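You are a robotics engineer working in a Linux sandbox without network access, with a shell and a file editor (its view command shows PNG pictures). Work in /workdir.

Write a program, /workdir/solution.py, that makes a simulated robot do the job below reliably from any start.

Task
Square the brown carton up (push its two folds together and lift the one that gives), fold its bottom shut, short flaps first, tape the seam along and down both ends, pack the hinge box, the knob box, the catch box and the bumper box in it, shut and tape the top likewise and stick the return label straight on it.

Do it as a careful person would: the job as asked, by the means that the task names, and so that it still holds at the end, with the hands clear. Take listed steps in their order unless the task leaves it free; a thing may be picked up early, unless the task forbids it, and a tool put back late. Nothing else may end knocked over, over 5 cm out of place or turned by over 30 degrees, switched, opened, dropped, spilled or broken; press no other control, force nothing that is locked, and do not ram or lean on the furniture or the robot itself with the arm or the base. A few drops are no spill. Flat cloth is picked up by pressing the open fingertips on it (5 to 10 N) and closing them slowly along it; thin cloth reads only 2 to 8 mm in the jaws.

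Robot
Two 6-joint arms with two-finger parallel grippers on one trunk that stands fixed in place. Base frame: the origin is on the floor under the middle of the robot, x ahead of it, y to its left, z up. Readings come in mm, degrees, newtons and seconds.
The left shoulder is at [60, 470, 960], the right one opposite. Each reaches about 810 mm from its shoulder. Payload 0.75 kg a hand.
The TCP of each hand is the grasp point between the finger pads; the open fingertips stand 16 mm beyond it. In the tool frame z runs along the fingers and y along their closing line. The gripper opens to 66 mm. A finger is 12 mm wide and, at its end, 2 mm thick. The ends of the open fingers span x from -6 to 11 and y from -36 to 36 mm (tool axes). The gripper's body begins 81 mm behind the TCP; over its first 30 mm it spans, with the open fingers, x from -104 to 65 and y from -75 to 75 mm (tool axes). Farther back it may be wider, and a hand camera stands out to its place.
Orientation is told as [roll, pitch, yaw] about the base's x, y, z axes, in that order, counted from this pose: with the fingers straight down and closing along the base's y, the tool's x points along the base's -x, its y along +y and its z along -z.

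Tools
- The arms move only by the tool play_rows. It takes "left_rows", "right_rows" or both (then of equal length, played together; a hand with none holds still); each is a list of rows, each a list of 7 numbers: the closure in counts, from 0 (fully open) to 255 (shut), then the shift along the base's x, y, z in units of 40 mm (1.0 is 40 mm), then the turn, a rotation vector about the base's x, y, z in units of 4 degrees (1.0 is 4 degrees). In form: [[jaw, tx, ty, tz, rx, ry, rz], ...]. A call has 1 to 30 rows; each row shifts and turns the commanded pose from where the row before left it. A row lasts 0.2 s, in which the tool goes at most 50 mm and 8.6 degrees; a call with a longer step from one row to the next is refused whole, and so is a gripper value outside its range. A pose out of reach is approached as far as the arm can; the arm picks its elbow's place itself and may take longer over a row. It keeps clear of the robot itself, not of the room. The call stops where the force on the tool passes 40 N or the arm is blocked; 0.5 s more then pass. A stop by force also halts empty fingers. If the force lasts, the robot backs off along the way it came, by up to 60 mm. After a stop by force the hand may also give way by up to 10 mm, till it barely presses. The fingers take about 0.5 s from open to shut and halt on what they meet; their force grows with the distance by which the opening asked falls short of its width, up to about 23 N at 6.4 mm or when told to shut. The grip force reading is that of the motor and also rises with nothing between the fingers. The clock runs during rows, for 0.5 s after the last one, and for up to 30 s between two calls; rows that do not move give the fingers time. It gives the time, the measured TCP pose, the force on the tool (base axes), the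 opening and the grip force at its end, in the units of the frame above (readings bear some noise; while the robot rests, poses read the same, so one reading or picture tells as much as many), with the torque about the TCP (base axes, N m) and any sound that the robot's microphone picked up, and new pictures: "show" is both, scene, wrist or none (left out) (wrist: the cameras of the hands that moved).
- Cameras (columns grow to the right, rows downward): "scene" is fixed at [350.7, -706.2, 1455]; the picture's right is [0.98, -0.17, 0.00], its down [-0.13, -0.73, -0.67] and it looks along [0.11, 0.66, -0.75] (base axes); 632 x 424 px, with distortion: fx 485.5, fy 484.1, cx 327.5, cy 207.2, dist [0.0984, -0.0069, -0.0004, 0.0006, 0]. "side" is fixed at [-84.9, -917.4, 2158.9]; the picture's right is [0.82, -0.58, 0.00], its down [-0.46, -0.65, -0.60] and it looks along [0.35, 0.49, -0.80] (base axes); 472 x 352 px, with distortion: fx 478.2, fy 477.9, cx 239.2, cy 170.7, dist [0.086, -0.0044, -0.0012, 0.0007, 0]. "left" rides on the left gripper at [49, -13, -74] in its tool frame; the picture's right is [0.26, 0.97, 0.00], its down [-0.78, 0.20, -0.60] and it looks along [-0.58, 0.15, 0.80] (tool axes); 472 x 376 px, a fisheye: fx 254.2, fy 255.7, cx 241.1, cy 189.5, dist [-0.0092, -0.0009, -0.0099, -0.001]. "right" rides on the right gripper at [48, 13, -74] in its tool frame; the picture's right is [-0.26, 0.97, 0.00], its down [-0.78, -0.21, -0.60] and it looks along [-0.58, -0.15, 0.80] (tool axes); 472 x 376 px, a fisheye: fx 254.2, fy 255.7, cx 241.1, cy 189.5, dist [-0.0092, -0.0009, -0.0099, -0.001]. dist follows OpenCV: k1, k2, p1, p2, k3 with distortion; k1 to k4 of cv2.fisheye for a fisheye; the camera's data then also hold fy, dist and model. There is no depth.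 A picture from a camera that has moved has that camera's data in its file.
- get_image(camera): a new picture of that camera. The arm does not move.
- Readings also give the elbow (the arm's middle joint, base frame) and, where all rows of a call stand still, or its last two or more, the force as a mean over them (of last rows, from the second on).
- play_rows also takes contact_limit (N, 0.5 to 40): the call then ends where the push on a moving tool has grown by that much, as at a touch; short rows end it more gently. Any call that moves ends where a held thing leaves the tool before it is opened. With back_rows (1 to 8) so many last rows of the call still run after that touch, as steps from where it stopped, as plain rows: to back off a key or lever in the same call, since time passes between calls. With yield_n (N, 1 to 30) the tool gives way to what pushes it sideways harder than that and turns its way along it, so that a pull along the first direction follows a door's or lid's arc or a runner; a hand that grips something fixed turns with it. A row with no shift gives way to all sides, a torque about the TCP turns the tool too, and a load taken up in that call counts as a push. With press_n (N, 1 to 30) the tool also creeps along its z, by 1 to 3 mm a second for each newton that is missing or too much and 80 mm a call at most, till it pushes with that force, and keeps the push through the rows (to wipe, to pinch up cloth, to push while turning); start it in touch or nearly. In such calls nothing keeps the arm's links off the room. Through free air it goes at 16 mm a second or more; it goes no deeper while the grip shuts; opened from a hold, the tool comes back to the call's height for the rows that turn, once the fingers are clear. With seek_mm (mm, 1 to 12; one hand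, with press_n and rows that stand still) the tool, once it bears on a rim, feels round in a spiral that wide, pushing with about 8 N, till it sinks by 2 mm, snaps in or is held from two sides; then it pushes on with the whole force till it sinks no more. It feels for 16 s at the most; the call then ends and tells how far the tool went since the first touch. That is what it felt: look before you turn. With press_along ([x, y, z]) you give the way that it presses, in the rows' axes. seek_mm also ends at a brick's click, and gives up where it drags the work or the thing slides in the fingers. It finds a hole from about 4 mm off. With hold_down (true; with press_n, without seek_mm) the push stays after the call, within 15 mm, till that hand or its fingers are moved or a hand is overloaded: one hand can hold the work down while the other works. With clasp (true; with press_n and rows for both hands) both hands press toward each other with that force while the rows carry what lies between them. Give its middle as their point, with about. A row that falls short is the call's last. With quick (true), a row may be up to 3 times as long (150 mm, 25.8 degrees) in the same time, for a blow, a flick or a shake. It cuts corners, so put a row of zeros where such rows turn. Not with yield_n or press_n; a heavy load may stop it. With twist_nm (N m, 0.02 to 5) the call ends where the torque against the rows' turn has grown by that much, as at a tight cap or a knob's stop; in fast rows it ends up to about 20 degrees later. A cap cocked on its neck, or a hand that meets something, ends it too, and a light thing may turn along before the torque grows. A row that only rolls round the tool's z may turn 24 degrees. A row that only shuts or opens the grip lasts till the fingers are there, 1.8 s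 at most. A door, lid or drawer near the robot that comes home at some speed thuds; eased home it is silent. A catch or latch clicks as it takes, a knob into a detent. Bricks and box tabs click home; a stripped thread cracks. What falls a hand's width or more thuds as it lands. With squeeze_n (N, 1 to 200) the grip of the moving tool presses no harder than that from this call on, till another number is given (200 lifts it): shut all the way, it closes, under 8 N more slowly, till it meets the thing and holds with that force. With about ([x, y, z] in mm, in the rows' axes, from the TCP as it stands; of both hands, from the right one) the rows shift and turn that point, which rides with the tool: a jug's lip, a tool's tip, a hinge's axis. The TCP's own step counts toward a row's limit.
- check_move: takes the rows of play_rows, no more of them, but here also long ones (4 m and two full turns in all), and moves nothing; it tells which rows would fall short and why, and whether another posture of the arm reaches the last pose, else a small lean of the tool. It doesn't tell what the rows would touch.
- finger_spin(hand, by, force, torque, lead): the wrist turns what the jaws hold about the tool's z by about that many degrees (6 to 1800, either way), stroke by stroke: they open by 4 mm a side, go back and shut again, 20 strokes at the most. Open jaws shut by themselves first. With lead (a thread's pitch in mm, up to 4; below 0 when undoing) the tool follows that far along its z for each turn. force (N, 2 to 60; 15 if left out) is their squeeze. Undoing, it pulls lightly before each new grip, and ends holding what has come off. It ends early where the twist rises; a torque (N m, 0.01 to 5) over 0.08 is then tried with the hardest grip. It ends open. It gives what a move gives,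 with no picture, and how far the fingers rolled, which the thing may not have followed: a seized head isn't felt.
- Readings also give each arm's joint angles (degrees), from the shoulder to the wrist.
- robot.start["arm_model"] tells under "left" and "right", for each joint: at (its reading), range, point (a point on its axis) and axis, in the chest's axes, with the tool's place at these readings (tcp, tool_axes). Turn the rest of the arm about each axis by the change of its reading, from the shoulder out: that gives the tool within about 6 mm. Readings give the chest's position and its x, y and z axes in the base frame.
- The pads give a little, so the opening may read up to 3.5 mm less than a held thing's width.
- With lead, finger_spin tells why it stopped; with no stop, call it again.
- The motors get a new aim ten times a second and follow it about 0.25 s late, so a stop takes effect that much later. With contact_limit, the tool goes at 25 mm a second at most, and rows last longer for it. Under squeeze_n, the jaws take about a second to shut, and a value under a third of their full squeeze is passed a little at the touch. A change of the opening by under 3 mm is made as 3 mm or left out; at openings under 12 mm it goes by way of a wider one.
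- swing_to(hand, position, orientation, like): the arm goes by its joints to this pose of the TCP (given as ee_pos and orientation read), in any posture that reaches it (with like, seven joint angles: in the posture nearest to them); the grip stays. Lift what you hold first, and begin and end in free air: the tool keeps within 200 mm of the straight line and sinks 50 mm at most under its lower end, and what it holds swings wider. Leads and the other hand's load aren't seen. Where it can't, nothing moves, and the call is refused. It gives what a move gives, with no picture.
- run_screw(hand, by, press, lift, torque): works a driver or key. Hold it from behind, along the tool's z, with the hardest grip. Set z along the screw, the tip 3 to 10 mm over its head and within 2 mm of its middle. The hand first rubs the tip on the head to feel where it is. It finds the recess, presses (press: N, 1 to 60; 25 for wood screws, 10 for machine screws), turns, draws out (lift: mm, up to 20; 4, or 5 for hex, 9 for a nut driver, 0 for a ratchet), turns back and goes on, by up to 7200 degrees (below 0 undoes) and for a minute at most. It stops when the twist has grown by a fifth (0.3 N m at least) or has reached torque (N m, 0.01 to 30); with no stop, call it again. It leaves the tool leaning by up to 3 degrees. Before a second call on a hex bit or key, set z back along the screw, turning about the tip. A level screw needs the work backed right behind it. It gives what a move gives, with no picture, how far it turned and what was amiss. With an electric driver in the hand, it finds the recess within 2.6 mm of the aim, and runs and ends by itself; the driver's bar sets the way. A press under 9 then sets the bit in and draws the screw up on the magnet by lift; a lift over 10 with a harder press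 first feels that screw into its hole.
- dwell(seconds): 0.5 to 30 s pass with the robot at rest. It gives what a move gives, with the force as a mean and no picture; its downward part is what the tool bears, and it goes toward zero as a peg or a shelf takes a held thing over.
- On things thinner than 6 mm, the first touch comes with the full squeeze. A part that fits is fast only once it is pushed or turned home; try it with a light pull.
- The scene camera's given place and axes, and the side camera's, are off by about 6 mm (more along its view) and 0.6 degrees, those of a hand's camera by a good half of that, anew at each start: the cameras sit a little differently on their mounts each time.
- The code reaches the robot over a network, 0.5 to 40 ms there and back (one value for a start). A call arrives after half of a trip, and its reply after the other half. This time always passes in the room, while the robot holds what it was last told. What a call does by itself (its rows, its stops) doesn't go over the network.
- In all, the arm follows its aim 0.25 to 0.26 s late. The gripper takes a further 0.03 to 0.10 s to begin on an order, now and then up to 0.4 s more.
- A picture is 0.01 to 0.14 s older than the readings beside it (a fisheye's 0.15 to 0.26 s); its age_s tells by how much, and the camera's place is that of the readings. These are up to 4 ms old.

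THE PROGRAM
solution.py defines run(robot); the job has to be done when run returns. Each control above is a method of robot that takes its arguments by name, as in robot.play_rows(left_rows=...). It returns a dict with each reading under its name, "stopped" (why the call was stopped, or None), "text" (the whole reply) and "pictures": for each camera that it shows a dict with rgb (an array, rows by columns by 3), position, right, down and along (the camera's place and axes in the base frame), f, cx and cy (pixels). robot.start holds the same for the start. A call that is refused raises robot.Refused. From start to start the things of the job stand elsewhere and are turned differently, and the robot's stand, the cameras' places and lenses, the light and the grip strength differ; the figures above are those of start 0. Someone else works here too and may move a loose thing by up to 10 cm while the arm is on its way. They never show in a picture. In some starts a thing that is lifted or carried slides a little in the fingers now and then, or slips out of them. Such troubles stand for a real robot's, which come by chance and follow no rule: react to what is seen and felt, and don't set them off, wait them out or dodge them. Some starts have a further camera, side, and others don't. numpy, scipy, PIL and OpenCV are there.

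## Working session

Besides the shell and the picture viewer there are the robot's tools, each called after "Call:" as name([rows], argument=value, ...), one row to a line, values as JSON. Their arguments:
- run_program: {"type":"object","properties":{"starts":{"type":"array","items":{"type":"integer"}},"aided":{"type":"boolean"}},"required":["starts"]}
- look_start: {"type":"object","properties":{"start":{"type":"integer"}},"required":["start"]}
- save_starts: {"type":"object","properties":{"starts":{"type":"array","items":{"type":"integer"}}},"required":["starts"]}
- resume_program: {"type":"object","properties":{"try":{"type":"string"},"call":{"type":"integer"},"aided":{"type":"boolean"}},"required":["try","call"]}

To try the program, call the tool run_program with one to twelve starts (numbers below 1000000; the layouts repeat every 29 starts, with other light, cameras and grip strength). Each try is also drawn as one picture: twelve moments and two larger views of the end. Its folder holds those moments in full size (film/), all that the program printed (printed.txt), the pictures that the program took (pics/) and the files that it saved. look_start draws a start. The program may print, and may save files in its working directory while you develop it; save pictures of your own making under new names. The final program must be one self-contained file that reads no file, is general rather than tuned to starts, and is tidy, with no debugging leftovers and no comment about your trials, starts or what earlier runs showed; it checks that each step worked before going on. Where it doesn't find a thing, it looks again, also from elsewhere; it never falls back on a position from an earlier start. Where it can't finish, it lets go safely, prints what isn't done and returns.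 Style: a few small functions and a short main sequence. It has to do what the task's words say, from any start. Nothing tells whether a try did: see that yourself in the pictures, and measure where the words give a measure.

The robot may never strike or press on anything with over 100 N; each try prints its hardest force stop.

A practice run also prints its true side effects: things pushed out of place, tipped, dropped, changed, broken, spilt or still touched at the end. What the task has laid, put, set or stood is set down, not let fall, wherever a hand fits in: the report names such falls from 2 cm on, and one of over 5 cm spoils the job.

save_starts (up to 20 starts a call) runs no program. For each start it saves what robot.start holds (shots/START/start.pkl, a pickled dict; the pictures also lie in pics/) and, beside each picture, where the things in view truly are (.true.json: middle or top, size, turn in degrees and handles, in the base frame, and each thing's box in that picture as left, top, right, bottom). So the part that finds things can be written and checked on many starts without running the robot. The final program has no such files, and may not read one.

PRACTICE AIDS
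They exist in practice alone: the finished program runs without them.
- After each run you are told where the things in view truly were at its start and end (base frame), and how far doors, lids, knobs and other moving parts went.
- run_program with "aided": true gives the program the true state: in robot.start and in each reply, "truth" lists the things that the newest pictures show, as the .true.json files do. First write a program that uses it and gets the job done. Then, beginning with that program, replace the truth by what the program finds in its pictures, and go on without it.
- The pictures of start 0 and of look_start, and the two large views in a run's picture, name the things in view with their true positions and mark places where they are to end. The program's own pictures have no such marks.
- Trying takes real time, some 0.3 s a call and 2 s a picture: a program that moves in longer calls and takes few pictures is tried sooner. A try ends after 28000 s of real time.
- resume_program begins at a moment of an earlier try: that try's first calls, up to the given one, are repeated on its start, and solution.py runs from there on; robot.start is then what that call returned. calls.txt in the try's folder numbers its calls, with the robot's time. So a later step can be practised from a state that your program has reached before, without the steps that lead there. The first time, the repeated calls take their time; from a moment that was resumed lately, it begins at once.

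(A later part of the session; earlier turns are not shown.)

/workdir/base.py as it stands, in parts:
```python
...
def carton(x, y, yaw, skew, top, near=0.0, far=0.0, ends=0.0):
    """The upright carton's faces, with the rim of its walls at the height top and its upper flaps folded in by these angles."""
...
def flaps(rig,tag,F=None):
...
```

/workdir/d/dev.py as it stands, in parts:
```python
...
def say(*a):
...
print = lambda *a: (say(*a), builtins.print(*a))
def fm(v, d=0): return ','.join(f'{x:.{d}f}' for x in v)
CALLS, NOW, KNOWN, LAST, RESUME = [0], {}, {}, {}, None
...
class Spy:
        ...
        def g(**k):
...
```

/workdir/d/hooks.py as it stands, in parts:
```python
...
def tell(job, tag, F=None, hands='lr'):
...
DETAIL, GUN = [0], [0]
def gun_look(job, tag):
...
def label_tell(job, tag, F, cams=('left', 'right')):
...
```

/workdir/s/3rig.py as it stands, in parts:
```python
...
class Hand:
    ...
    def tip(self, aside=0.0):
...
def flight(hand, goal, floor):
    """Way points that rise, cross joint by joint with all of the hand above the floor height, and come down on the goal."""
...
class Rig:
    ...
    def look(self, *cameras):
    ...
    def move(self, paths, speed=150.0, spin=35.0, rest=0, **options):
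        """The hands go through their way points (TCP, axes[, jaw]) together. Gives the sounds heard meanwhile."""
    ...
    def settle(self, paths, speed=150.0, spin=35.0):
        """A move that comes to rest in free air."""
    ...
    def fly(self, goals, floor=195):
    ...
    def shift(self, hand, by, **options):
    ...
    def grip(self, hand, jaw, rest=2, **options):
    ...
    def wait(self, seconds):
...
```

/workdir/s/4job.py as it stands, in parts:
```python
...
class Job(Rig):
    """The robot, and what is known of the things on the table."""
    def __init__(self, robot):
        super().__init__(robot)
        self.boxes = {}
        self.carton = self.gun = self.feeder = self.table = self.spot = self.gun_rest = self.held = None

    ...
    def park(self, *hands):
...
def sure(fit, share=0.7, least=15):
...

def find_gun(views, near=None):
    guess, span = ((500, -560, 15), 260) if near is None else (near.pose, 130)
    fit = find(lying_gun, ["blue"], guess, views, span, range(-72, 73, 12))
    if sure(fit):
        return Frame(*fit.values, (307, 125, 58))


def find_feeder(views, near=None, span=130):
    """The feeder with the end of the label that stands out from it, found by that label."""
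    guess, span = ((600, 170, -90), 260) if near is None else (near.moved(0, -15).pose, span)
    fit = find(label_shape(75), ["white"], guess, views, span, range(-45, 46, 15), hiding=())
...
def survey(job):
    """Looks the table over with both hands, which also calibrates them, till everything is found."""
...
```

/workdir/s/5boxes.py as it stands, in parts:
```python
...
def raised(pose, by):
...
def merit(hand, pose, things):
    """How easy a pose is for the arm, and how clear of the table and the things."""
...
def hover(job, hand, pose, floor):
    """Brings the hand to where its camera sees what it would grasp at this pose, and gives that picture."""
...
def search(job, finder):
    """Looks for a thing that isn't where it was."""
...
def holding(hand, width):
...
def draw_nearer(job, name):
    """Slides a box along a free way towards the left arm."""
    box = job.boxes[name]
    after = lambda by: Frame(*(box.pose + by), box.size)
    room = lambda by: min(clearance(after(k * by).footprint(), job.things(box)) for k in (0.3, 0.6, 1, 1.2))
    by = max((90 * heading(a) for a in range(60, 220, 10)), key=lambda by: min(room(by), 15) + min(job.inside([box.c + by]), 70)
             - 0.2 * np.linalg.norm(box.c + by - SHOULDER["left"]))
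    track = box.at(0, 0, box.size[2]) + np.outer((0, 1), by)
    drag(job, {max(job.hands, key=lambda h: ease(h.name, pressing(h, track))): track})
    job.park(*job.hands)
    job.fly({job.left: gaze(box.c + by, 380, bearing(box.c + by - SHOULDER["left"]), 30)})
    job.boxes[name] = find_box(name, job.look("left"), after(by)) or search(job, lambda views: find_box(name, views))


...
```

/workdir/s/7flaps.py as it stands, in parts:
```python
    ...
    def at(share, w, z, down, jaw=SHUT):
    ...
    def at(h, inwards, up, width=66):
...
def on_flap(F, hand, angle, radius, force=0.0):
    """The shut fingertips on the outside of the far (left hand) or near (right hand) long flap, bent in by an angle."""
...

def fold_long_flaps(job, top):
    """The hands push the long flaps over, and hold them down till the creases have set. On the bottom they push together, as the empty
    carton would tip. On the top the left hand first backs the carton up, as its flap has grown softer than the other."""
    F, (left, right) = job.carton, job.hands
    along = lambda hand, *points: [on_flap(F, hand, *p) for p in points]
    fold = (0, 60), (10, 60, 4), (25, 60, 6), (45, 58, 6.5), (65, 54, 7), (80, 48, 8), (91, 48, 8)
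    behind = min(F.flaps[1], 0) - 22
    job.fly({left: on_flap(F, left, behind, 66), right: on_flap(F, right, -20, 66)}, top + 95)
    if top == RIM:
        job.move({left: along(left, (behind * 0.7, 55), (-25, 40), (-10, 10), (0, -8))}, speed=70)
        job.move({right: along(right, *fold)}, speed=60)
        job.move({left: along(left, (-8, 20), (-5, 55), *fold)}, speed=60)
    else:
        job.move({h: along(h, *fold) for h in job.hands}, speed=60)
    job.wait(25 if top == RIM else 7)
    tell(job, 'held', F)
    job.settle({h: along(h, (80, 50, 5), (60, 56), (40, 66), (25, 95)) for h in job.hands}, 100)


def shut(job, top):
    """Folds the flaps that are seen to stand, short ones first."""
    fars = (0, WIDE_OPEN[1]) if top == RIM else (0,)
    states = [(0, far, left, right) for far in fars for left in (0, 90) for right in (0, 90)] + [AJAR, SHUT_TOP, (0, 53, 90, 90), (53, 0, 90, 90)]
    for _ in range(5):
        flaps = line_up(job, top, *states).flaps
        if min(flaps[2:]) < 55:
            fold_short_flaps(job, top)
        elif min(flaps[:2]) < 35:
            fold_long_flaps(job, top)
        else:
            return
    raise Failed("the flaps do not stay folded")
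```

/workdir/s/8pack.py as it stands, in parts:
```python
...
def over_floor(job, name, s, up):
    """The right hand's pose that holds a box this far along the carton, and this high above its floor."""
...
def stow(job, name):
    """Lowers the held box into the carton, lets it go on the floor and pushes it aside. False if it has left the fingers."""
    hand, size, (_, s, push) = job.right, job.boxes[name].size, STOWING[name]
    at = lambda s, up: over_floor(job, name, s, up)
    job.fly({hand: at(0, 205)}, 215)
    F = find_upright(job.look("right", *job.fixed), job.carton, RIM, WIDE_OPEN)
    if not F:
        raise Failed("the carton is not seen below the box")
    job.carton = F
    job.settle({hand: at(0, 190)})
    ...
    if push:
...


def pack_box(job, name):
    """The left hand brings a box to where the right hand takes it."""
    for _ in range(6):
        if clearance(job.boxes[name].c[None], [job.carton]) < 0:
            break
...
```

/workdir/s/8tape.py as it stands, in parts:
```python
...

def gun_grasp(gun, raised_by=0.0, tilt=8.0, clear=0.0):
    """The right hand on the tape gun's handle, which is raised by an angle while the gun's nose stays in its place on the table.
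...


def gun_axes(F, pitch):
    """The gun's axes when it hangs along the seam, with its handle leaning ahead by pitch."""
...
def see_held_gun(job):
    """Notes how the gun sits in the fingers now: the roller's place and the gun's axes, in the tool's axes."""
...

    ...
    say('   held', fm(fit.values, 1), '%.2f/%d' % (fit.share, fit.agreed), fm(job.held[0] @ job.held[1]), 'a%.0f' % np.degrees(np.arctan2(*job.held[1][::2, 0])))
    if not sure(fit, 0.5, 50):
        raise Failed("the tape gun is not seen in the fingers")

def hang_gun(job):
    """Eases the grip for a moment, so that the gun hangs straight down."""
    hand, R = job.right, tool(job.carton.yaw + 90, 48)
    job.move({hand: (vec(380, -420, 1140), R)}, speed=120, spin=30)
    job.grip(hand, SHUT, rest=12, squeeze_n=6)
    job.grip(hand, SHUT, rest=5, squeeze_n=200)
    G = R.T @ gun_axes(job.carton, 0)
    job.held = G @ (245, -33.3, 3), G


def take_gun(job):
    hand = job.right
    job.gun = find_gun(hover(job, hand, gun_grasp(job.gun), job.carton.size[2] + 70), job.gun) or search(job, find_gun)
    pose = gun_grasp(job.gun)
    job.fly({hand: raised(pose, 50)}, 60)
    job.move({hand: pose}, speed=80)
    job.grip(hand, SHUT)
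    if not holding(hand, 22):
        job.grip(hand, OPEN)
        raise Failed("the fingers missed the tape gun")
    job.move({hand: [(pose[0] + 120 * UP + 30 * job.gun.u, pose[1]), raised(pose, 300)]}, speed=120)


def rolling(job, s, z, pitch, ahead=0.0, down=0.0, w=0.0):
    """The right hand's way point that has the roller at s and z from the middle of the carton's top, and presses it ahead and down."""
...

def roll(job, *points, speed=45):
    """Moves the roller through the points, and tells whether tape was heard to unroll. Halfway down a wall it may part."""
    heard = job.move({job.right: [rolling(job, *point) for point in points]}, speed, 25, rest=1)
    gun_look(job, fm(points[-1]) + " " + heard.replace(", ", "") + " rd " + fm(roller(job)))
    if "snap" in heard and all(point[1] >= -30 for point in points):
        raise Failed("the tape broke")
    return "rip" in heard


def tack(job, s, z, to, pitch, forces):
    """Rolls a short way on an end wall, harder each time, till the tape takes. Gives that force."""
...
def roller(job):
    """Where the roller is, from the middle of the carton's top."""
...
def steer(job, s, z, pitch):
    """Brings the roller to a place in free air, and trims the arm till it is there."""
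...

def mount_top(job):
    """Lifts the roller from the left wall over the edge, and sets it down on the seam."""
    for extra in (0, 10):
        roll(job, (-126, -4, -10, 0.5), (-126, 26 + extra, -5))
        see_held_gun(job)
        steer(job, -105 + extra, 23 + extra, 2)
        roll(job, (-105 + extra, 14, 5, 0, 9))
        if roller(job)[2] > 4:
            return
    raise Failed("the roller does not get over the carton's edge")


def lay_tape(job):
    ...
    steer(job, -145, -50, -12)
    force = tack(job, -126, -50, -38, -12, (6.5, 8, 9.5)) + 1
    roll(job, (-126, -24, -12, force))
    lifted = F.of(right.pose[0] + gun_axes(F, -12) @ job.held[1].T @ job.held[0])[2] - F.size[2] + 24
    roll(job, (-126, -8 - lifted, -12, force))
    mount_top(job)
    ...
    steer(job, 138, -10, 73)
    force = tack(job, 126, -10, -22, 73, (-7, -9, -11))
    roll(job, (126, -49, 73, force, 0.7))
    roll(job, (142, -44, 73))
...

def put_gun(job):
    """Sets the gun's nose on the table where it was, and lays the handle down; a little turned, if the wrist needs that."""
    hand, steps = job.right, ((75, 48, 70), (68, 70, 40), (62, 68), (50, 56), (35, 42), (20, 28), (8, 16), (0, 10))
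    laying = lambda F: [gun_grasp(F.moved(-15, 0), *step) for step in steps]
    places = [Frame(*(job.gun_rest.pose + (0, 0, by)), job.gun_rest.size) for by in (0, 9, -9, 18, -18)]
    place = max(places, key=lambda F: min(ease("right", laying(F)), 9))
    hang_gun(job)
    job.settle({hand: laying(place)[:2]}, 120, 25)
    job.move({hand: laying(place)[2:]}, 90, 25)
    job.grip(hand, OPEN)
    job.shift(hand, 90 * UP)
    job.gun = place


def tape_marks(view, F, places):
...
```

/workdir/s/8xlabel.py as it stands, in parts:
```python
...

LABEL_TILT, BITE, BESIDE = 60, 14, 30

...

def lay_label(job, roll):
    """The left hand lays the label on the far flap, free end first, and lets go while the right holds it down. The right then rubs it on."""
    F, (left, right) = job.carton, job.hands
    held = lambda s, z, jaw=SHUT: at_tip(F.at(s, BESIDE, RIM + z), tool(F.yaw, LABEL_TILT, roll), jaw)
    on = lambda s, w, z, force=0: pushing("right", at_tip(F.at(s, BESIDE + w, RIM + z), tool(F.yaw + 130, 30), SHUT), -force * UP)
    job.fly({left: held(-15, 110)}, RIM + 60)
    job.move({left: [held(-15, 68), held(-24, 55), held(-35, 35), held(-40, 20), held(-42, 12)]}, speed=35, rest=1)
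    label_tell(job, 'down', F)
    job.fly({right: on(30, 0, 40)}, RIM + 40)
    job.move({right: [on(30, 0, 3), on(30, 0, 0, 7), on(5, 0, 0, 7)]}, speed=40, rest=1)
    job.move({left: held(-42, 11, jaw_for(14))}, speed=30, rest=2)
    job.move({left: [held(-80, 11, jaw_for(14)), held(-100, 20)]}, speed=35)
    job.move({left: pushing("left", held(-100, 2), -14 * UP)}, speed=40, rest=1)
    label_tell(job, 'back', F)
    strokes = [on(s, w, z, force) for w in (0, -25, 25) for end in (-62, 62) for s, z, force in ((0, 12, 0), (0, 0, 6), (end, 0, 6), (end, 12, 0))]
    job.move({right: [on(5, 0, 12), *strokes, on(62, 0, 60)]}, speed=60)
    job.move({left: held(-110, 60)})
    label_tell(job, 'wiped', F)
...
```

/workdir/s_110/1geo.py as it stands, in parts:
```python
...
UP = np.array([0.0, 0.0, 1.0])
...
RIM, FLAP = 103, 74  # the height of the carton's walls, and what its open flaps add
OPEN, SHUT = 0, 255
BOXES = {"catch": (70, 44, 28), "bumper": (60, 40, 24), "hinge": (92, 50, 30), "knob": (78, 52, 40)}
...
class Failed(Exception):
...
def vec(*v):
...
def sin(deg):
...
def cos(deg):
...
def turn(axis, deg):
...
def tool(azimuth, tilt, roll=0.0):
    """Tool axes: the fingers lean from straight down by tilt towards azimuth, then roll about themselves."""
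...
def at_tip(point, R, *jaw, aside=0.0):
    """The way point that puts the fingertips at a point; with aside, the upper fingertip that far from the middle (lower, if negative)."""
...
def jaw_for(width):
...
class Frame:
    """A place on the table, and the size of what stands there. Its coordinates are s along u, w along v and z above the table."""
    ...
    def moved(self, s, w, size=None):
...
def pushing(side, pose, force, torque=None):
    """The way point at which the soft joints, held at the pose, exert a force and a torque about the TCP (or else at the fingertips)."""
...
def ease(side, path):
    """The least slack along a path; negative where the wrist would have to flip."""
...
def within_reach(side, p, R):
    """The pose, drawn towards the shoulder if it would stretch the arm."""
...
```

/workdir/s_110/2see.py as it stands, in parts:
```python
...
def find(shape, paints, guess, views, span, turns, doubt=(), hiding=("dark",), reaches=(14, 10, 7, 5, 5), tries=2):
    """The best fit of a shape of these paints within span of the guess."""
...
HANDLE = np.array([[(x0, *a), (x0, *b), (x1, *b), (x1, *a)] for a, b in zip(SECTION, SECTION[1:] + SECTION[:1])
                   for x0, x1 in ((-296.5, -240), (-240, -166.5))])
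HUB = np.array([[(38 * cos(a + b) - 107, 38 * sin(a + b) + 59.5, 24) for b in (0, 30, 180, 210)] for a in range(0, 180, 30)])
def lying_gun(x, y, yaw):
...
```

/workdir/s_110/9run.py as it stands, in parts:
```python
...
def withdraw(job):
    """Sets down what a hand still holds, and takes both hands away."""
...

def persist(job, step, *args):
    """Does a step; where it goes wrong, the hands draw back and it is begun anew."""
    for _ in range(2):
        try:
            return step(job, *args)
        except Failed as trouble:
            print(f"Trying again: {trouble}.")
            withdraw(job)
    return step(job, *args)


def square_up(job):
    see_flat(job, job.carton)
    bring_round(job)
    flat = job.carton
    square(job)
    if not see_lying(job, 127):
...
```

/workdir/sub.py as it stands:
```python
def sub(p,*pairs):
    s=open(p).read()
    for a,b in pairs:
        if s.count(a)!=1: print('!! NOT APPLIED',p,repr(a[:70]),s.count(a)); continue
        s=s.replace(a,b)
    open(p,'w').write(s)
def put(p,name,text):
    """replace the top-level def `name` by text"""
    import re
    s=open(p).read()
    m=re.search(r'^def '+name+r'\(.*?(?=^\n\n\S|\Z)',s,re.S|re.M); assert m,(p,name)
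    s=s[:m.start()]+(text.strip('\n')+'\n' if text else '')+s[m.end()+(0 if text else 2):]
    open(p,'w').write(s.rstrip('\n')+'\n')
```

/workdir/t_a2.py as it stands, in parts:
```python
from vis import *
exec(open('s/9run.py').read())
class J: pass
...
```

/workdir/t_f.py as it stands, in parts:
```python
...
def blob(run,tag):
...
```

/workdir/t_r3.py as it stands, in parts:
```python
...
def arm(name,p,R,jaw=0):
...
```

View /workdir/v/a.png

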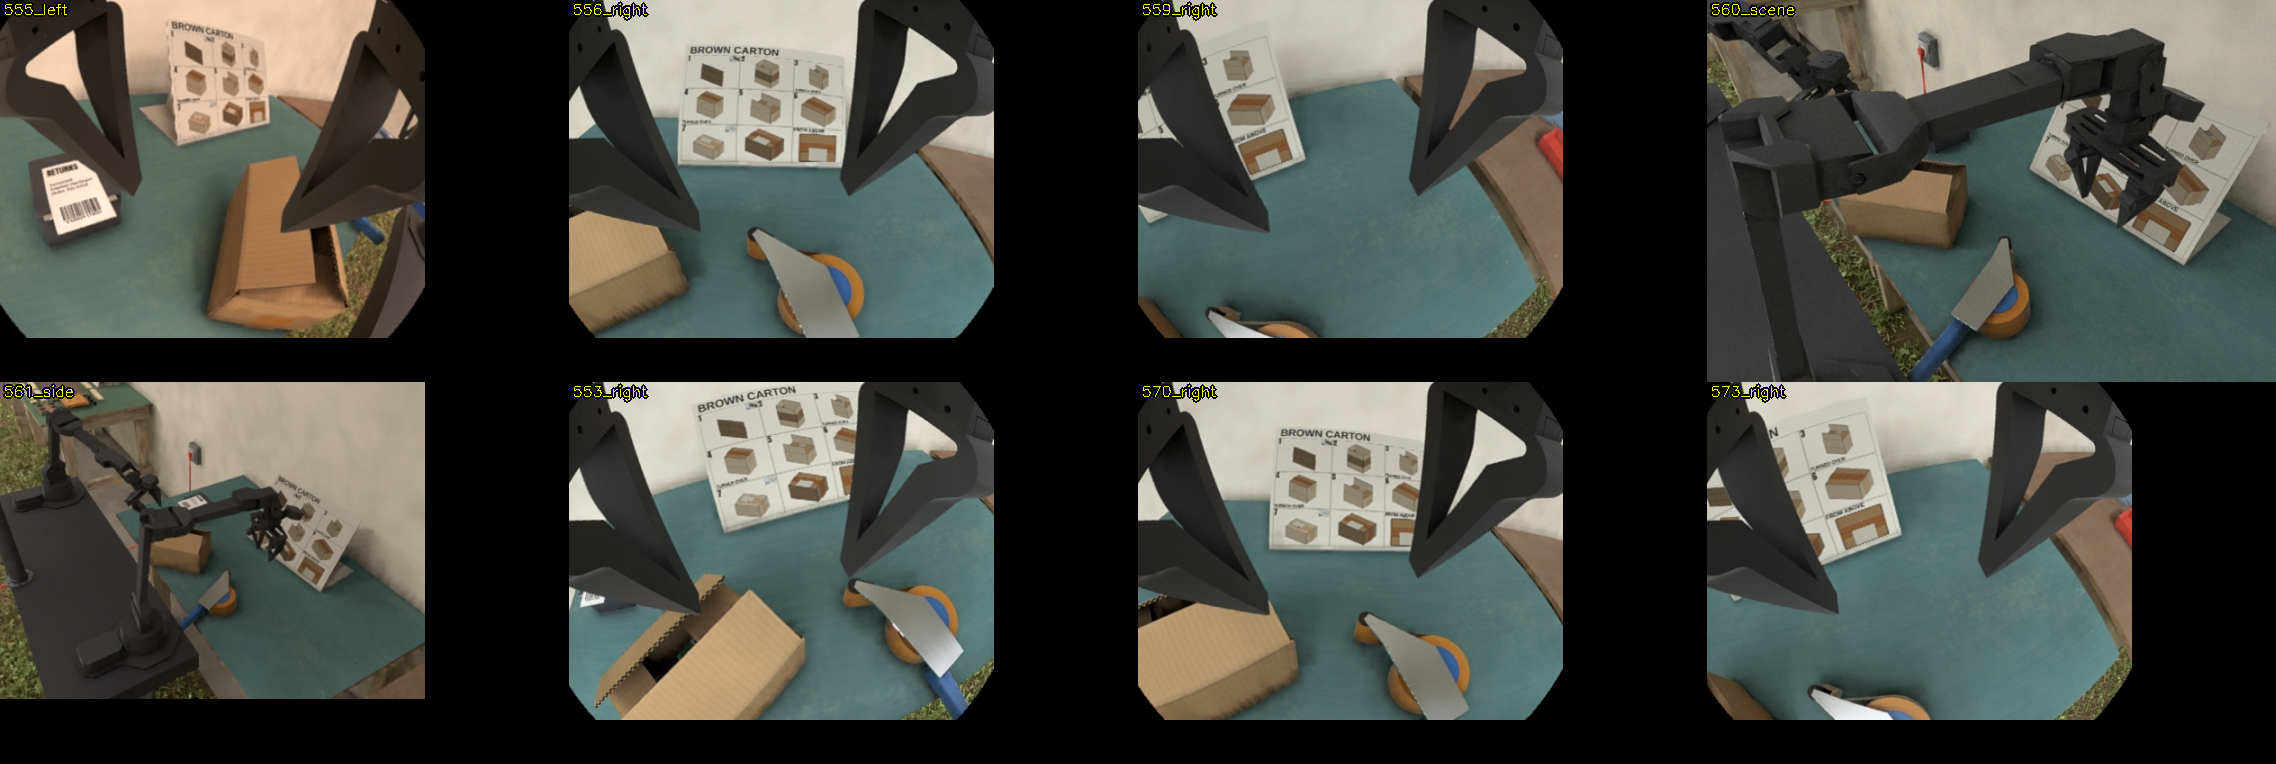

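```bash
cd /workdir; cp -r s s_111; cat > /tmp/ed1.py <<'E'
from sub import *
# gun finder
put('s/2see.py','lying_gun','''def lying_gun(side):
    """The gun with its roll up (side 1) or, after a fall, down (side -1)."""
    parts = (np.vstack([HANDLE, HUB * (1, 1, side)]) + (141.5, -51, 1)) * (1, side, side) @ turn((0, 1, 0), 5 * min(side, 0)).T
    return lambda x, y, yaw: Frame(x, y, yaw).at(0, 0, 28 + side) + parts @ turn(UP, yaw).T
''')
put('s/4job.py','find_gun','''def find_gun(views, near=None):
    guess, span, turns = ((480, -480, 0), 300, 180) if near is None else (near.pose, 130, 72)
    fits = {side: find(lying_gun(side), ["blue"], guess, views, span, range(-turns, turns, 12), hiding=("dark", "white")[:1 + (side < 0)])
            for side in (1, -1)}
    side = max(fits, key=lambda side: fits[side].score)
    if sure(fits[side]):
        F = Frame(*fits[side].values, (307, 125, 58))
        F.side = side
        return F
''')
put('s/8tape.py','gun_grasp','''def gun_grasp(gun, twist=0.0, tilt=8.0):
    """The right hand on the tape gun's handle, the same way round on the gun whichever side is up. The usual grasp is shallow:
    the hand ends up on the gun's other side when that swings down, and the hold is then deep."""
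    return gun.at(-90, -17 * gun.side, 34 + 9 * gun.side), tool(gun.yaw, tilt, twist + 90 - 90 * gun.side)


def best_gun_grasp(job):
    worth = lambda twist, tilt: merit(job.right, gun_grasp(job.gun, twist, tilt), [job.carton]) - 0.3 * abs(twist) - 0.2 * abs(tilt - 8)
    return gun_grasp(job.gun, *max(((twist, tilt) for twist in range(-24, 25, 8) for tilt in (-22, -7, 8, 23)), key=lambda way: worth(*way)))
''')
put('s/8tape.py','hang_gun','''def hang_gun(job):
    """Low over the free part of the table, eases the grip for a moment, so that the gun hangs straight down."""
    hand = job.right
    R = tool(job.carton.yaw + 90, np.interp(job.reply["right_grasp_force"], (23, 33), (48, 52)))
    job.settle({hand: flight(hand, (vec(470, -520, 1050), R), 285)}, 120, 30)
    job.grip(hand, SHUT, rest=12, squeeze_n=6)
    job.grip(hand, SHUT, rest=5, squeeze_n=200)
    G = R.T @ gun_axes(job.carton, 0)
    job.held = G @ (245, -33.3, 3), G
''')
put('s/8tape.py','take_gun','''def take_gun(job):
    hand = job.right
    job.gun = find_gun(hover(job, hand, best_gun_grasp(job), job.carton.size[2] + 70), job.gun) or search(job, find_gun)
    pose = best_gun_grasp(job)
    job.fly({hand: within_reach(hand.name, *raised(pose, 50))}, 100)
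    job.move({hand: pose}, speed=80)
    job.grip(hand, SHUT)
    if not holding(hand, 22):
        job.grip(hand, OPEN)
        raise Failed("the fingers missed the tape gun")
    job.move({hand: [within_reach(hand.name, pose[0] + by, pose[1]) for by in (120 * UP + 30 * job.gun.u, 265 * UP + 50 * job.gun.u)]}, speed=120)
    hang_gun(job)
''')
put('s/8tape.py','put_gun','''def put_gun(job):
    """Sets the gun's nose on the table where it was, and lays the handle down; a little turned, if the wrist needs that."""
    hand, steps = job.right, ((75, 48, 70), (68, 70, 40), (62, 68, 0), (50, 56, 0), (35, 42, 0), (20, 28, 0), (8, 16, 0), (0, 10, 0))
    laying = lambda F: [(F.at(135 - 240 * cos(angle), -17, 43 + 240 * sin(angle) - 37 * sin(angle) ** 2 + clear), tool(F.yaw, tilt))
                        for angle, tilt, clear in steps]
    places = [Frame(*(job.gun_rest.pose + (0, 0, by)), job.gun_rest.size) for by in (0, 9, -9, 18, -18)]
    place = max(places, key=lambda F: min(ease("right", laying(F)), 9))
    hang_gun(job)
    job.settle({hand: laying(place)[:2]}, 120, 25)
    job.move({hand: laying(place)[2:]}, 90, 25)
    job.grip(hand, OPEN)
    job.shift(hand, 90 * UP)
    job.gun, place.side = place, 1
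''')
sub('s/8tape.py',('''    take_gun(job)
    try:
        hang_gun(job)
        see_held_gun(job)''','''    persist(job, take_gun)
    try:
        see_held_gun(job)'''),
('sure(fit, 0.5, 50)','sure(fit, 0.5, 22)'))
# boxes
sub('s/5boxes.py',('track = box.at(0, 0, box.size[2]) + np.outer((0, 1), by)','track = box.at(0, 0, box.size[2]) + np.outer((-0.13, 0.87), by)'),
('"""Slides a box along a free way towards the left arm."""','"""Slides a box along a free way towards the left arm. It is pressed behind its middle, lest it tip."""'))
sub('s/8pack.py',('''    at = lambda s, up: over_floor(job, name, s, up)
''','''    at, s = lambda s, up: over_floor(job, name, s, up), s - np.sign(s) * (BOXES[name][1] - size[1]) / 2
'''))
# flaps
put('s/7flaps.py','fold_long_flaps','''def fold_long_flaps(job, top, *folding):
    """The folding hands push their long flaps over, and hold them down till the creases have set. A hand that doesn't fold backs its wall up."""
    F = job.carton
    along = lambda hand, *points: [on_flap(F, hand, *p) for p in points]
    out = {job.right: min(F.flaps[0], 0), job.left: min(F.flaps[1], 0)}
    fold = (0, 60, 0 if len(folding) > 1 else 3), (10, 60, 4), (25, 60, 6), (45, 58, 6.5), (65, 54, 7), (80, 48, 8), (91, 48, 8)
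    job.fly({h: on_flap(F, h, out[h] - 22, 66 - 0.42 * out[h]) for h in out}, top + 95)
    job.move({h: along(h, (out[h] - 22, 60)) if h in folding else along(h, (out[h] - 22, 40), (-22, 10), (0, -8)) for h in out}, speed=70)
    job.move({h: along(h, (out[h] / 2 - 10, 58), *fold) if h in folding else
              along(h, (0, -8), *[(0, -8, 0.6 * force * cos(angle)) for angle, _, force in fold]) for h in out}, speed=60)
    job.wait(7 if min(out[h] for h in folding) > -20 else 25)
    tell(job, 'held', F)
    job.settle({h: along(h, (80, 50, 5), (60, 56), (40, 66), (25, 95)) if h in folding else along(h, (-60, 25), (-25, 90)) for h in out}, 100)
''')
sub('s/7flaps.py',('''            fold_long_flaps(job, top)
''','''            # The empty carton would tip under one hand; the packed one is folded flap by flap, as its creases yield unequally.
            fold_long_flaps(job, top, *(job.hands if top > RIM else [job.left if flaps[1] < 35 else job.right]))
'''),('for _ in range(5):\n        flaps','for _ in range(6):\n        flaps'))
# tape
put('s/8tape.py','roll','''def roll(job, *points, speed=45):
    """Moves the roller through the points, and tells whether tape was heard to unroll. Halfway down a wall it may part."""
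    heard = job.move({job.right: [rolling(job, *point) for point in points]}, speed, 25, rest=1)
    gun_look(job, fm(points[-1]) + " " + heard.replace(", ", "") + " rd " + fm(roller(job)))
    if "snap" in heard and all(point[1] >= -30 for point in points):
        raise Failed("the tape broke")
    return "rip" in heard
''')
put('s/8tape.py','tack','''def tack(job, s, z, to, pitch, forces, w):
    """Rolls a short way on an end wall, harder each time, till the tape takes. Gives that force."""
    for force in forces:
        if roll(job, (s, z, pitch, np.sign(force)), (s, z, pitch, force, 0, w), (s, to, pitch, force, 0, w)):
            return force
    raise Failed("the tape does not stick")
''')
put('s/8tape.py','mount_top','''def mount_top(job):
    """Lifts the roller from the left wall over the edge, and sets it down on the seam. If it sinks, the carton has slid ahead."""
    for _ in range(3):
        roll(job, (-126, -4, -10, 0.5), (-126, 26, -5))
        see_held_gun(job)
        steer(job, -105, 23, 2)
        roll(job, (-105, 14, 5, 0, 9))
        if roller(job)[2] > 4:
            return
        job.carton = job.carton.moved(18, 0)
    raise Failed("the roller does not get over the carton's edge")
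''')
sub('s/8tape.py',('''    force = tack(job, -126, -50, -38, -12, (6.5, 8, 9.5)) + 1
    roll(job, (-126, -24, -12, force))
''','''    job.passes += 1
    w = (0, 5, -5)[job.passes % 3] + (6 if F.size[2] == RIM else -3)
    force = tack(job, -126, -50, -38, -12, (6.5, 8, 9.5), w) + 1
    roll(job, (-126, -24, -12, force, 0, w))
'''),('roll(job, (-126, -8 - lifted, -12, force))','roll(job, (-126, -8 - lifted, -12, force, 0, w))'),
('''    mount_top(job)
    roll(job, (-66, 14, 6, 0.3, 9))
''','''    mount_top(job)
    F = job.carton
    roll(job, (-66, 14, 6, 0.3, 9))
'''),
('(-7, -9, -11))\n    roll(job, (126, -49, 73, force, 0.7))','(-7, -9, -11), 4)\n    roll(job, (126, -49, 73, force, 0.7, 4))'),
('''    job.passes += 1
    w = (0, 5, -5)[job.passes % 3] + (6 if F.size[2] == RIM else -3)
''','''    w = (0, 5, -5)[job.attempt] + (6 if F.size[2] == RIM else -3)
'''))
sub('s/4job.py',('        self.boxes = {}\n','        self.boxes, self.attempt = {}, 0\n'))
put('s/9run.py','persist','''def persist(job, step, *args):
    """Does a step; where it goes wrong, the hands draw back and it is begun anew."""
    outer = job.attempt
    try:
        for attempt in range(3):
            job.attempt = attempt
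            try:
                return step(job, *args)
            except Failed as trouble:
                if attempt == 2:
                    raise
                print(f"Trying again: {trouble}.")
                withdraw(job)
    finally:
        job.attempt = outer
''')
# label
sub('s/8xlabel.py',('= 60, 14, 30','= 60, 14, 36'))
put('s/8xlabel.py','lay_label','''def lay_label(job, roll):
    """The left hand lays the label on the far flap, free end first, and lets go while the right holds it down. The right then dabs it on."""
    F, (left, right) = job.carton, job.hands
    held = lambda s, z, jaw=SHUT: at_tip(F.at(s, BESIDE, RIM + z), tool(F.yaw, LABEL_TILT, roll), jaw)
    on = lambda s, w, z, force=0: pushing("right", at_tip(F.at(s, BESIDE + w, RIM + z), tool(F.yaw + 130, 30), SHUT), -force * UP)
    dab = lambda s, w: [on(s, w, 14), on(s, w, 0, 6), on(s, w, 0, 6), on(s, w, 14)]
    job.fly({left: held(-15, 110)}, RIM + 60)
    job.move({left: [held(-15, 68), held(-24, 55), held(-35, 35), held(-40, 20), held(-42, 12)]}, speed=35, rest=1)
    label_tell(job, 'down', F)
    job.fly({right: on(35, 0, 40)}, RIM + 40)
    job.move({right: dab(35, 0) + dab(20, 0) + dab(5, 0)[:-1]}, speed=60, rest=1)
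    job.move({left: held(-42, 11, jaw_for(14))}, speed=30, rest=2)
    job.move({left: [held(s, z, jaw_for(14)) for s, z in ((-85, 12), (-110, 25), (-130, 70))]}, speed=35)
    label_tell(job, 'back', F)
    job.move({right: [on(5, 0, 14), *[way for w in (0, -24, 24) for s in range(48, -49, -16) for way in dab(s, w)], on(-48, 24, 60)]}, speed=90)
    label_tell(job, 'wiped', F)
''')
E
python3 /tmp/ed1.py
cat > e/drop.py <<'E'
def run(robot):
    job = Job(robot); survey(job); job.park(*job.hands); hand = job.right
    job.carton = Frame(380, -75, -50, (227, 157, 20))
    _hang = hang_gun
    for phase in (0.0, 0.5, 1.0, 2, 0.25, 0.75):
        def hg(job):
            R = tool(40, 50); way = flight(hand, (vec(470, -520, 1050), R), 285)
            if phase == 2: _hang(job); see_held_gun(job); gun_look(job, 'hung')
            else: job.move({hand: way[:1 + int(phase * 7)]}, 120, 30)
        try:
            globals()['hang_gun'] = hg; take_gun(job)
            job.grip(hand, OPEN); job.wait(1.5); job.look('scene', 'right'); t = NOW.get('blue tape gun')
            say('DROP', phase, fm(hand.pose[0]), t and (fm(t['centre']), t['yaw'], t['tilt'], fm(t['handles'][0])))
            withdraw(job)
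            globals()['hang_gun'] = _hang
            persist(job, take_gun); see_held_gun(job); gun_look(job, 'hung'); put_gun(job)
        except Failed as e:
            say('LOST', e); break
GUN[0] = 1; cv2.setNumThreads(1)
E
./mk.sh e/drop.py
cat > t_g5.py <<'E'
from t_f import *
for run,tag in (('111_start4','521_59'),('111_start4','535_60'),('110_start7','239_29'),('110_start7','253_30'),('111_start4','507_58')):
    name,a,k,N=blob(run,tag); t=time.time(); F=find_gun(*a); g=N.get('blue tape gun')
    print(run,F and (F.pose,F.side),g and (g['centre'],g['yaw']),'%.1fs'%(time.time()-t))
E
python3 t_g5.py
```

```text
111_start4 (array([ 346.8, -397.8,   16.9]), -1) ([342.0, -399.0, 767.0], 17.0) 1.4s
111_start4 (array([ 345.6, -397.5,   16.9]), -1) ([342.0, -399.0, 767.0], 17.0) 1.4s
110_start7 (array([ 402.1, -330.4,    6.5]), -1) None 1.4s
110_start7 (array([ 402.4, -330.6,    6.4]), -1) None 1.4s
111_start4 None ([342.0, -399.0, 767.0], 17.0) 0.2s
```

Call:
run_program(starts=[0,2,5,9], aided=true)

```text
start 0: the program ran to its end; ended at 360 s after 225 calls; force stops 0; side effects: return gun on the floor; picture: runs/112_start0/film.png
truly, at the start (base frame, mm): brown carton middle [426.0, -142.0, 742.0], turned -74.0 degrees; hinge box middle [485.0, 105.0, 755.0], turned 172.0 degrees; brown carton inside top [384.0, -154.0, 818.0], turned -74.0 degrees; knob box middle [460.0, 200.0, 760.0], turned -112.0 degrees; catch box middle [572.0, -20.0, 754.0], turned 88.0 degrees; bumper box middle [546.0, 325.0, 752.0], turned -33.0 degrees; return label middle [665.0, 201.0, 815.0], turned -70.0 degrees; brown carton left bottom flap middle [335.0, -132.0, 748.0], turned to 0.0 degrees (shut 90.0, open 0.0); brown carton front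 bottom flap middle [341.0, -167.0, 742.0], turned to 0.0 degrees (shut 90.0, open 0.0); brown carton left wall middle [417.0, -108.0, 748.0], turned to 2.0 degrees (shut 90.0, open 0.0); brown carton left top flap middle [498.0, -84.0, 748.0], turned to 0.0 degrees (shut 90.0, open 0.0); label feeder middle [689.0, 210.0, 777.0], turned -70.0 degrees; brown carton front top flap middle [512.0, -117.0, 742.0], turned to 0.0 degrees (shut 90.0, open 0.0); brown carton back bottom flap middle [383.0, -310.0, 751.0], turned to 0.0 degrees (shut 90.0, open 0.0); brown carton back wall middle [468.0, -286.0, 751.0], turned to 178.0 degrees (shut 90.0, open 0.0); brown carton right bottom flap middle [396.0, -343.0, 744.0], turned to -0.0 degrees (shut 90.0, open 0.0)
truly, at the end (base frame, mm): brown carton middle [434.0, -125.0, 742.0], turned -79.0 degrees; hinge box middle [485.0, 105.0, 755.0], turned 172.0 degrees; brown carton inside top [390.0, -134.0, 819.0], turned -79.0 degrees; knob box middle [460.0, 200.0, 760.0], turned -112.0 degrees; catch box middle [572.0, -20.0, 754.0], turned 88.0 degrees; bumper box middle [546.0, 325.0, 752.0], turned -33.0 degrees; return label middle [665.0, 201.0, 815.0], turned -70.0 degrees; brown carton left bottom flap middle [344.0, -107.0, 748.0], turned to 0.2 degrees (shut 90.0, open 0.0); brown carton left wall middle [427.0, -91.0, 748.0], turned to 2.0 degrees (shut 90.0, open 0.0); brown carton front bottom flap middle [347.0, -142.0, 742.0], turned to -0.0 degrees (shut 90.0, open 0.0); brown carton left top flap middle [511.0, -74.0, 748.0], turned to 0.2 degrees (shut 90.0, open 0.0); brown carton front top flap middle [521.0, -108.0, 742.0], turned to 0.2 degrees (shut 90.0, open 0.0); brown carton right wall middle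 [469.0, -307.0, 744.0], turned to 2.0 degrees (shut 90.0, open 0.0); brown carton right bottom flap middle [386.0, -323.0, 744.0], turned to -0.0 degrees (shut 90.0, open 0.0); brown carton back wall middle [462.0, -272.0, 751.0], turned to 178.0 degrees (shut 90.0, open 0.0); brown carton back bottom flap middle [375.0, -289.0, 751.0], turned to 0.4 degrees (shut 90.0, open 0.0)
truly, parts that move: brown carton left bottom flap turns from 90 (shut) to 0 (open) degrees: 0 at the start, 0 to 0.2 on the way, 0.2 at the end; brown carton front bottom flap turns from 90 (shut) to 0 (open) degrees: 0 at the start, 0 to 0 on the way, -0 at the end; brown carton left wall turns from 90 (shut) to 0 (open) degrees: 2 at the start, 2 to 2 on the way, 2 at the end; brown carton left top flap turns from 90 (shut) to 0 (open) degrees: 0 at the start, 0 to 0.2 on the way, 0.2 at the end; brown carton front top flap turns from 90 (shut) to 0 (open) degrees: 0 at the start, 0 to 0.2 on the way, 0.2 at the end; brown carton back bottom flap turns from 90 (shut) to 0 (open) degrees: 0 at the start, 0 to 0.4 on the way, 0.4 at the end; brown carton back wall turns from 90 (shut) to 0 (open) degrees: 178 at the start, 178 to 178 on the way, 178 at the end; brown carton right bottom flap turns from 90 (shut) to 0 (open) degrees: -0 at the start, -0 to -0 on the way, -0 at the end
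Trying again: the fingers missed the tape gun.
Trying again: a thing is no longer to be found.
Trying again: a thing is no longer to be found.

start 2: the program ran to its end; ended at 187 s after 131 calls; force stops 0; side effects: none; picture: runs/112_start2/film.png
truly, at the start (base frame, mm): hinge box middle [336.0, 65.0, 755.0], turned 13.0 degrees; brown carton inside top [358.0, -217.0, 818.0], turned -95.0 degrees; knob box middle [540.0, 119.0, 760.0], turned -12.0 degrees; catch box middle [494.0, -44.0, 754.0], turned 0.0 degrees; bumper box middle [374.0, -51.0, 752.0], turned -154.0 degrees; return label middle [647.0, 75.0, 815.0], turned -85.0 degrees; brown carton back top flap middle [477.0, -378.0, 751.0], turned to 0.0 degrees (shut 90.0, open 0.0); brown carton back wall middle [389.0, -370.0, 751.0], turned to 178.0 degrees (shut 90.0, open 0.0); brown carton back bottom flap middle [300.0, -362.0, 751.0], turned to 0.0 degrees (shut 90.0, open 0.0); brown carton front top flap middle [491.0, -229.0, 742.0], turned to 0.0 degrees (shut 90.0, open 0.0); brown carton left top flap middle [491.0, -194.0, 748.0], turned to 0.0 degrees (shut 90.0, open 0.0); brown carton left wall middle [406.0, -186.0, 748.0], turned to 2.0 degrees (shut 90.0, open 0.0); brown carton front bottom flap middle [314.0, -212.0, 742.0], turned to 0.0 degrees (shut 90.0, open 0.0); brown carton left bottom flap middle [321.0, -178.0, 748.0], turned to 0.0 degrees (shut 90.0, open 0.0); blue tape gun middle [533.0, -604.0, 769.0], turned 3.0 degrees; leaflet middle [719.0, -226.0, 873.0], turned -87.0 degrees
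truly, at the end (base frame, mm): brown carton middle [403.0, -221.0, 742.0], turned -95.0 degrees; hinge box middle [336.0, 65.0, 755.0], turned 13.0 degrees; brown carton inside top [358.0, -217.0, 818.0], turned -95.0 degrees; knob box middle [540.0, 119.0, 760.0], turned -12.0 degrees; catch box middle [494.0, -44.0, 754.0], turned 0.0 degrees; bumper box middle [374.0, -51.0, 752.0], turned -154.0 degrees; return label middle [647.0, 75.0, 815.0], turned -85.0 degrees; blue tape gun middle [376.0, -512.0, 786.0], turned -2.0 degrees; brown carton left bottom flap middle [321.0, -178.0, 748.0], turned to 0.0 degrees (shut 90.0, open 0.0); brown carton back top flap middle [477.0, -378.0, 751.0], turned to 0.0 degrees (shut 90.0, open 0.0); brown carton back wall middle [389.0, -370.0, 751.0], turned to 178.0 degrees (shut 90.0, open 0.0); brown carton left wall middle [406.0, -186.0, 748.0], turned to 2.0 degrees (shut 90.0, open 0.0); brown carton front bottom flap middle [314.0, -212.0, 742.0], turned to 0.0 degrees (shut 90.0, open 0.0); brown carton back bottom flap middle [300.0, -362.0, 751.0], turned to 0.0 degrees (shut 90.0, open 0.0); brown carton left top flap middle [491.0, -194.0, 748.0], turned to 0.0 degrees (shut 90.0, open 0.0); brown carton front top flap middle [491.0, -229.0, 742.0], turned to 0.0 degrees (shut 90.0, open 0.0)
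truly, parts that move: brown carton back top flap turns from 90 (shut) to 0 (open) degrees: 0 at the start, 0 to 0 on the way, 0 at the end; brown carton back wall turns from 90 (shut) to 0 (open) degrees: 178 at the start, 178 to 178 on the way, 178 at the end; brown carton back bottom flap turns from 90 (shut) to 0 (open) degrees: 0 at the start, 0 to 0 on the way, 0 at the end; brown carton front top flap turns from 90 (shut) to 0 (open) degrees: 0 at the start, 0 to 0 on the way, 0 at the end; brown carton left top flap turns from 90 (shut) to 0 (open) degrees: 0 at the start, 0 to 0 on the way, 0 at the end; brown carton left wall turns from 90 (shut) to 0 (open) degrees: 2 at the start, 2 to 2 on the way, 2 at the end; brown carton front bottom flap turns from 90 (shut) to 0 (open) degrees: 0 at the start, 0 to 0 on the way, 0 at the end; brown carton left bottom flap turns from 90 (shut) to 0 (open) degrees: 0 at the start, 0 to 0 on the way, 0 at the end
Trying again: a thing is no longer to be found.
Trying again: a thing is no longer to be found.

start 5: the program ran to its end; ended at 192 s after 131 calls; force stops 0; side effects: none; picture: runs/112_start5/film.png
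truly, at the start (base frame, mm): brown carton middle [434.0, -287.0, 742.0], turned -83.0 degrees; hinge box middle [326.0, -13.0, 755.0], turned 159.0 degrees; brown carton inside top [390.0, -292.0, 818.0], turned -83.0 degrees; knob box middle [405.0, 160.0, 760.0], turned 106.0 degrees; catch box middle [443.0, -32.0, 754.0], turned 75.0 degrees; bumper box middle [586.0, -101.0, 752.0], turned 124.0 degrees; return label middle [535.0, 50.0, 815.0], turned -90.0 degrees; brown carton left wall middle [430.0, -252.0, 748.0], turned to 2.0 degrees (shut 90.0, open 0.0); brown carton back wall middle [452.0, -435.0, 751.0], turned to 178.0 degrees (shut 90.0, open 0.0); brown carton front bottom flap middle [346.0, -297.0, 742.0], turned to 0.0 degrees (shut 90.0, open 0.0); brown carton left bottom flap middle [346.0, -261.0, 748.0], turned to 0.0 degrees (shut 90.0, open 0.0); brown carton back bottom flap middle [363.0, -446.0, 751.0], turned to 0.0 degrees (shut 90.0, open 0.0); label feeder middle [561.0, 50.0, 777.0], turned -90.0 degrees; brown carton left top flap middle [515.0, -242.0, 748.0], turned to 0.0 degrees (shut 90.0, open 0.0); brown carton front top flap middle [522.0, -276.0, 742.0], turned to 0.0 degrees (shut 90.0, open 0.0); brown carton back top flap middle [540.0, -425.0, 751.0], turned to 0.0 degrees (shut 90.0, open 0.0)
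truly, at the end (base frame, mm): brown carton middle [436.0, -286.0, 745.0], turned -84.0 degrees; hinge box middle [326.0, -13.0, 755.0], turned 159.0 degrees; brown carton inside top [392.0, -293.0, 822.0], turned -84.0 degrees; knob box middle [405.0, 160.0, 760.0], turned 106.0 degrees; catch box middle [443.0, -32.0, 754.0], turned 75.0 degrees; bumper box middle [586.0, -101.0, 752.0], turned 124.0 degrees; return label middle [535.0, 50.0, 815.0], turned -90.0 degrees; brown carton back wall middle [453.0, -435.0, 750.0], turned to 178.0 degrees (shut 90.0, open 0.0); label feeder middle [561.0, 50.0, 777.0], turned -90.0 degrees; brown carton back top flap middle [541.0, -425.0, 750.0], turned to 0.0 degrees (shut 90.0, open 0.0); brown carton back bottom flap middle [365.0, -445.0, 749.0], turned to 0.5 degrees (shut 90.0, open 0.0); blue tape gun middle [271.0, -543.0, 767.0], turned 59.0 degrees; brown carton front top flap middle [524.0, -276.0, 745.0], turned to -0.0 degrees (shut 90.0, open 0.0); brown carton front bottom flap middle [348.0, -296.0, 745.0], turned to 0.0 degrees (shut 90.0, open 0.0); brown carton left wall middle [432.0, -252.0, 752.0], turned to 2.0 degrees (shut 90.0, open 0.0); brown carton left top flap middle [516.0, -242.0, 752.0], turned to 0.0 degrees (shut 90.0, open 0.0)
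truly, parts that move: brown carton left wall turns from 90 (shut) to 0 (open) degrees: 2 at the start, 2 to 2 on the way, 2 at the end; brown carton back wall turns from 90 (shut) to 0 (open) degrees: 178 at the start, 178 to 178 on the way, 178 at the end; brown carton front bottom flap turns from 90 (shut) to 0 (open) degrees: 0 at the start, 0 to 0 on the way, 0 at the end; brown carton left bottom flap turns from 90 (shut) to 0 (open) degrees: 0 at the start, 0 to 0 on the way, 0 at the end; brown carton back bottom flap turns from 90 (shut) to 0 (open) degrees: 0 at the start, 0 to 0.5 on the way, 0.5 at the end; brown carton left top flap turns from 90 (shut) to 0 (open) degrees: 0 at the start, 0 to 0 on the way, 0 at the end; brown carton front top flap turns from 90 (shut) to 0 (open) degrees: 0 at the start, 0 to 0 on the way, -0 at the end; brown carton back top flap turns from 90 (shut) to 0 (open) degrees: 0 at the start, 0 to 0 on the way, 0 at the end
Trying again: a thing is no longer to be found.
Trying again: a thing is no longer to be found.

start 9: the program ran to its end; ended at 501 s after 255 calls; force stops 0; side effects: none; picture: runs/112_start9/film.png
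truly, at the start (base frame, mm): hinge box middle [611.0, -68.0, 755.0], turned 145.0 degrees; brown carton inside top [405.0, -253.0, 818.0], turned -114.0 degrees; knob box middle [355.0, -51.0, 760.0], turned -116.0 degrees; catch box middle [462.0, 58.0, 754.0], turned 1.0 degrees; bumper box middle [452.0, -29.0, 752.0], turned 103.0 degrees; return label middle [623.0, 65.0, 815.0], turned -73.0 degrees; brown carton back bottom flap middle [303.0, -372.0, 751.0], turned to 0.0 degrees (shut 90.0, open 0.0); brown carton front bottom flap middle [364.0, -235.0, 742.0], turned to 0.0 degrees (shut 90.0, open 0.0); brown carton right bottom flap middle [293.0, -405.0, 744.0], turned to -0.0 degrees (shut 90.0, open 0.0); brown carton back wall middle [385.0, -408.0, 751.0], turned to 178.0 degrees (shut 90.0, open 0.0); brown carton left bottom flap middle [382.0, -204.0, 748.0], turned to 0.0 degrees (shut 90.0, open 0.0); brown carton right wall middle [370.0, -440.0, 744.0], turned to 2.0 degrees (shut 90.0, open 0.0); brown carton left wall middle [460.0, -239.0, 748.0], turned to 2.0 degrees (shut 90.0, open 0.0); brown carton back top flap middle [466.0, -444.0, 751.0], turned to 0.0 degrees (shut 90.0, open 0.0); brown carton right top flap middle [448.0, -474.0, 744.0], turned to -0.0 degrees (shut 90.0, open 0.0); brown carton front top flap middle [526.0, -307.0, 742.0], turned to 0.0 degrees (shut 90.0, open 0.0)
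truly, at the end (base frame, mm): hinge box middle [611.0, -68.0, 755.0], turned 145.0 degrees; brown carton inside top [402.0, -200.0, 818.0], turned -127.0 degrees; knob box middle [355.0, -51.0, 760.0], turned -116.0 degrees; catch box middle [462.0, 58.0, 754.0], turned 1.0 degrees; bumper box middle [452.0, -29.0, 752.0], turned 103.0 degrees; return label middle [623.0, 65.0, 815.0], turned -73.0 degrees; blue tape gun middle [505.0, -677.0, 769.0], turned 12.0 degrees; brown carton right top flap middle [394.0, -425.0, 744.0], turned to -0.0 degrees (shut 90.0, open 0.0); brown carton back top flap middle [419.0, -400.0, 751.0], turned to 0.4 degrees (shut 90.0, open 0.0); brown carton right wall middle [326.0, -374.0, 744.0], turned to 2.0 degrees (shut 90.0, open 0.0); brown carton back wall middle [348.0, -346.0, 751.0], turned to 178.0 degrees (shut 90.0, open 0.0); brown carton right bottom flap middle [259.0, -323.0, 744.0], turned to 0.1 degrees (shut 90.0, open 0.0)
truly, parts that move: brown carton back bottom flap turns from 90 (shut) to 0 (open) degrees: 0 at the start, 0 to 0.1 on the way, 0.1 at the end; brown carton front bottom flap turns from 90 (shut) to 0 (open) degrees: 0 at the start, 0 to 0.3 on the way, 0.2 at the end; brown carton right bottom flap turns from 90 (shut) to 0 (open) degrees: -0 at the start, -0 to 0.2 on the way, 0.1 at the end; brown carton back wall turns from 90 (shut) to 0 (open) degrees: 178 at the start, 178 to 178 on the way, 178 at the end; brown carton left bottom flap turns from 90 (shut) to 0 (open) degrees: 0 at the start, 0 to 0.1 on the way, 0.1 at the end; brown carton right wall turns from 90 (shut) to 0 (open) degrees: 2 at the start, 2 to 2 on the way, 2 at the end; brown carton left wall turns from 90 (shut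) to 0 (open) degrees: 2 at the start, 2 to 2 on the way, 2 at the end; brown carton back top flap turns from 90 (shut) to 0 (open) degrees: 0 at the start, 0 to 0.6 on the way, 0.4 at the end
```

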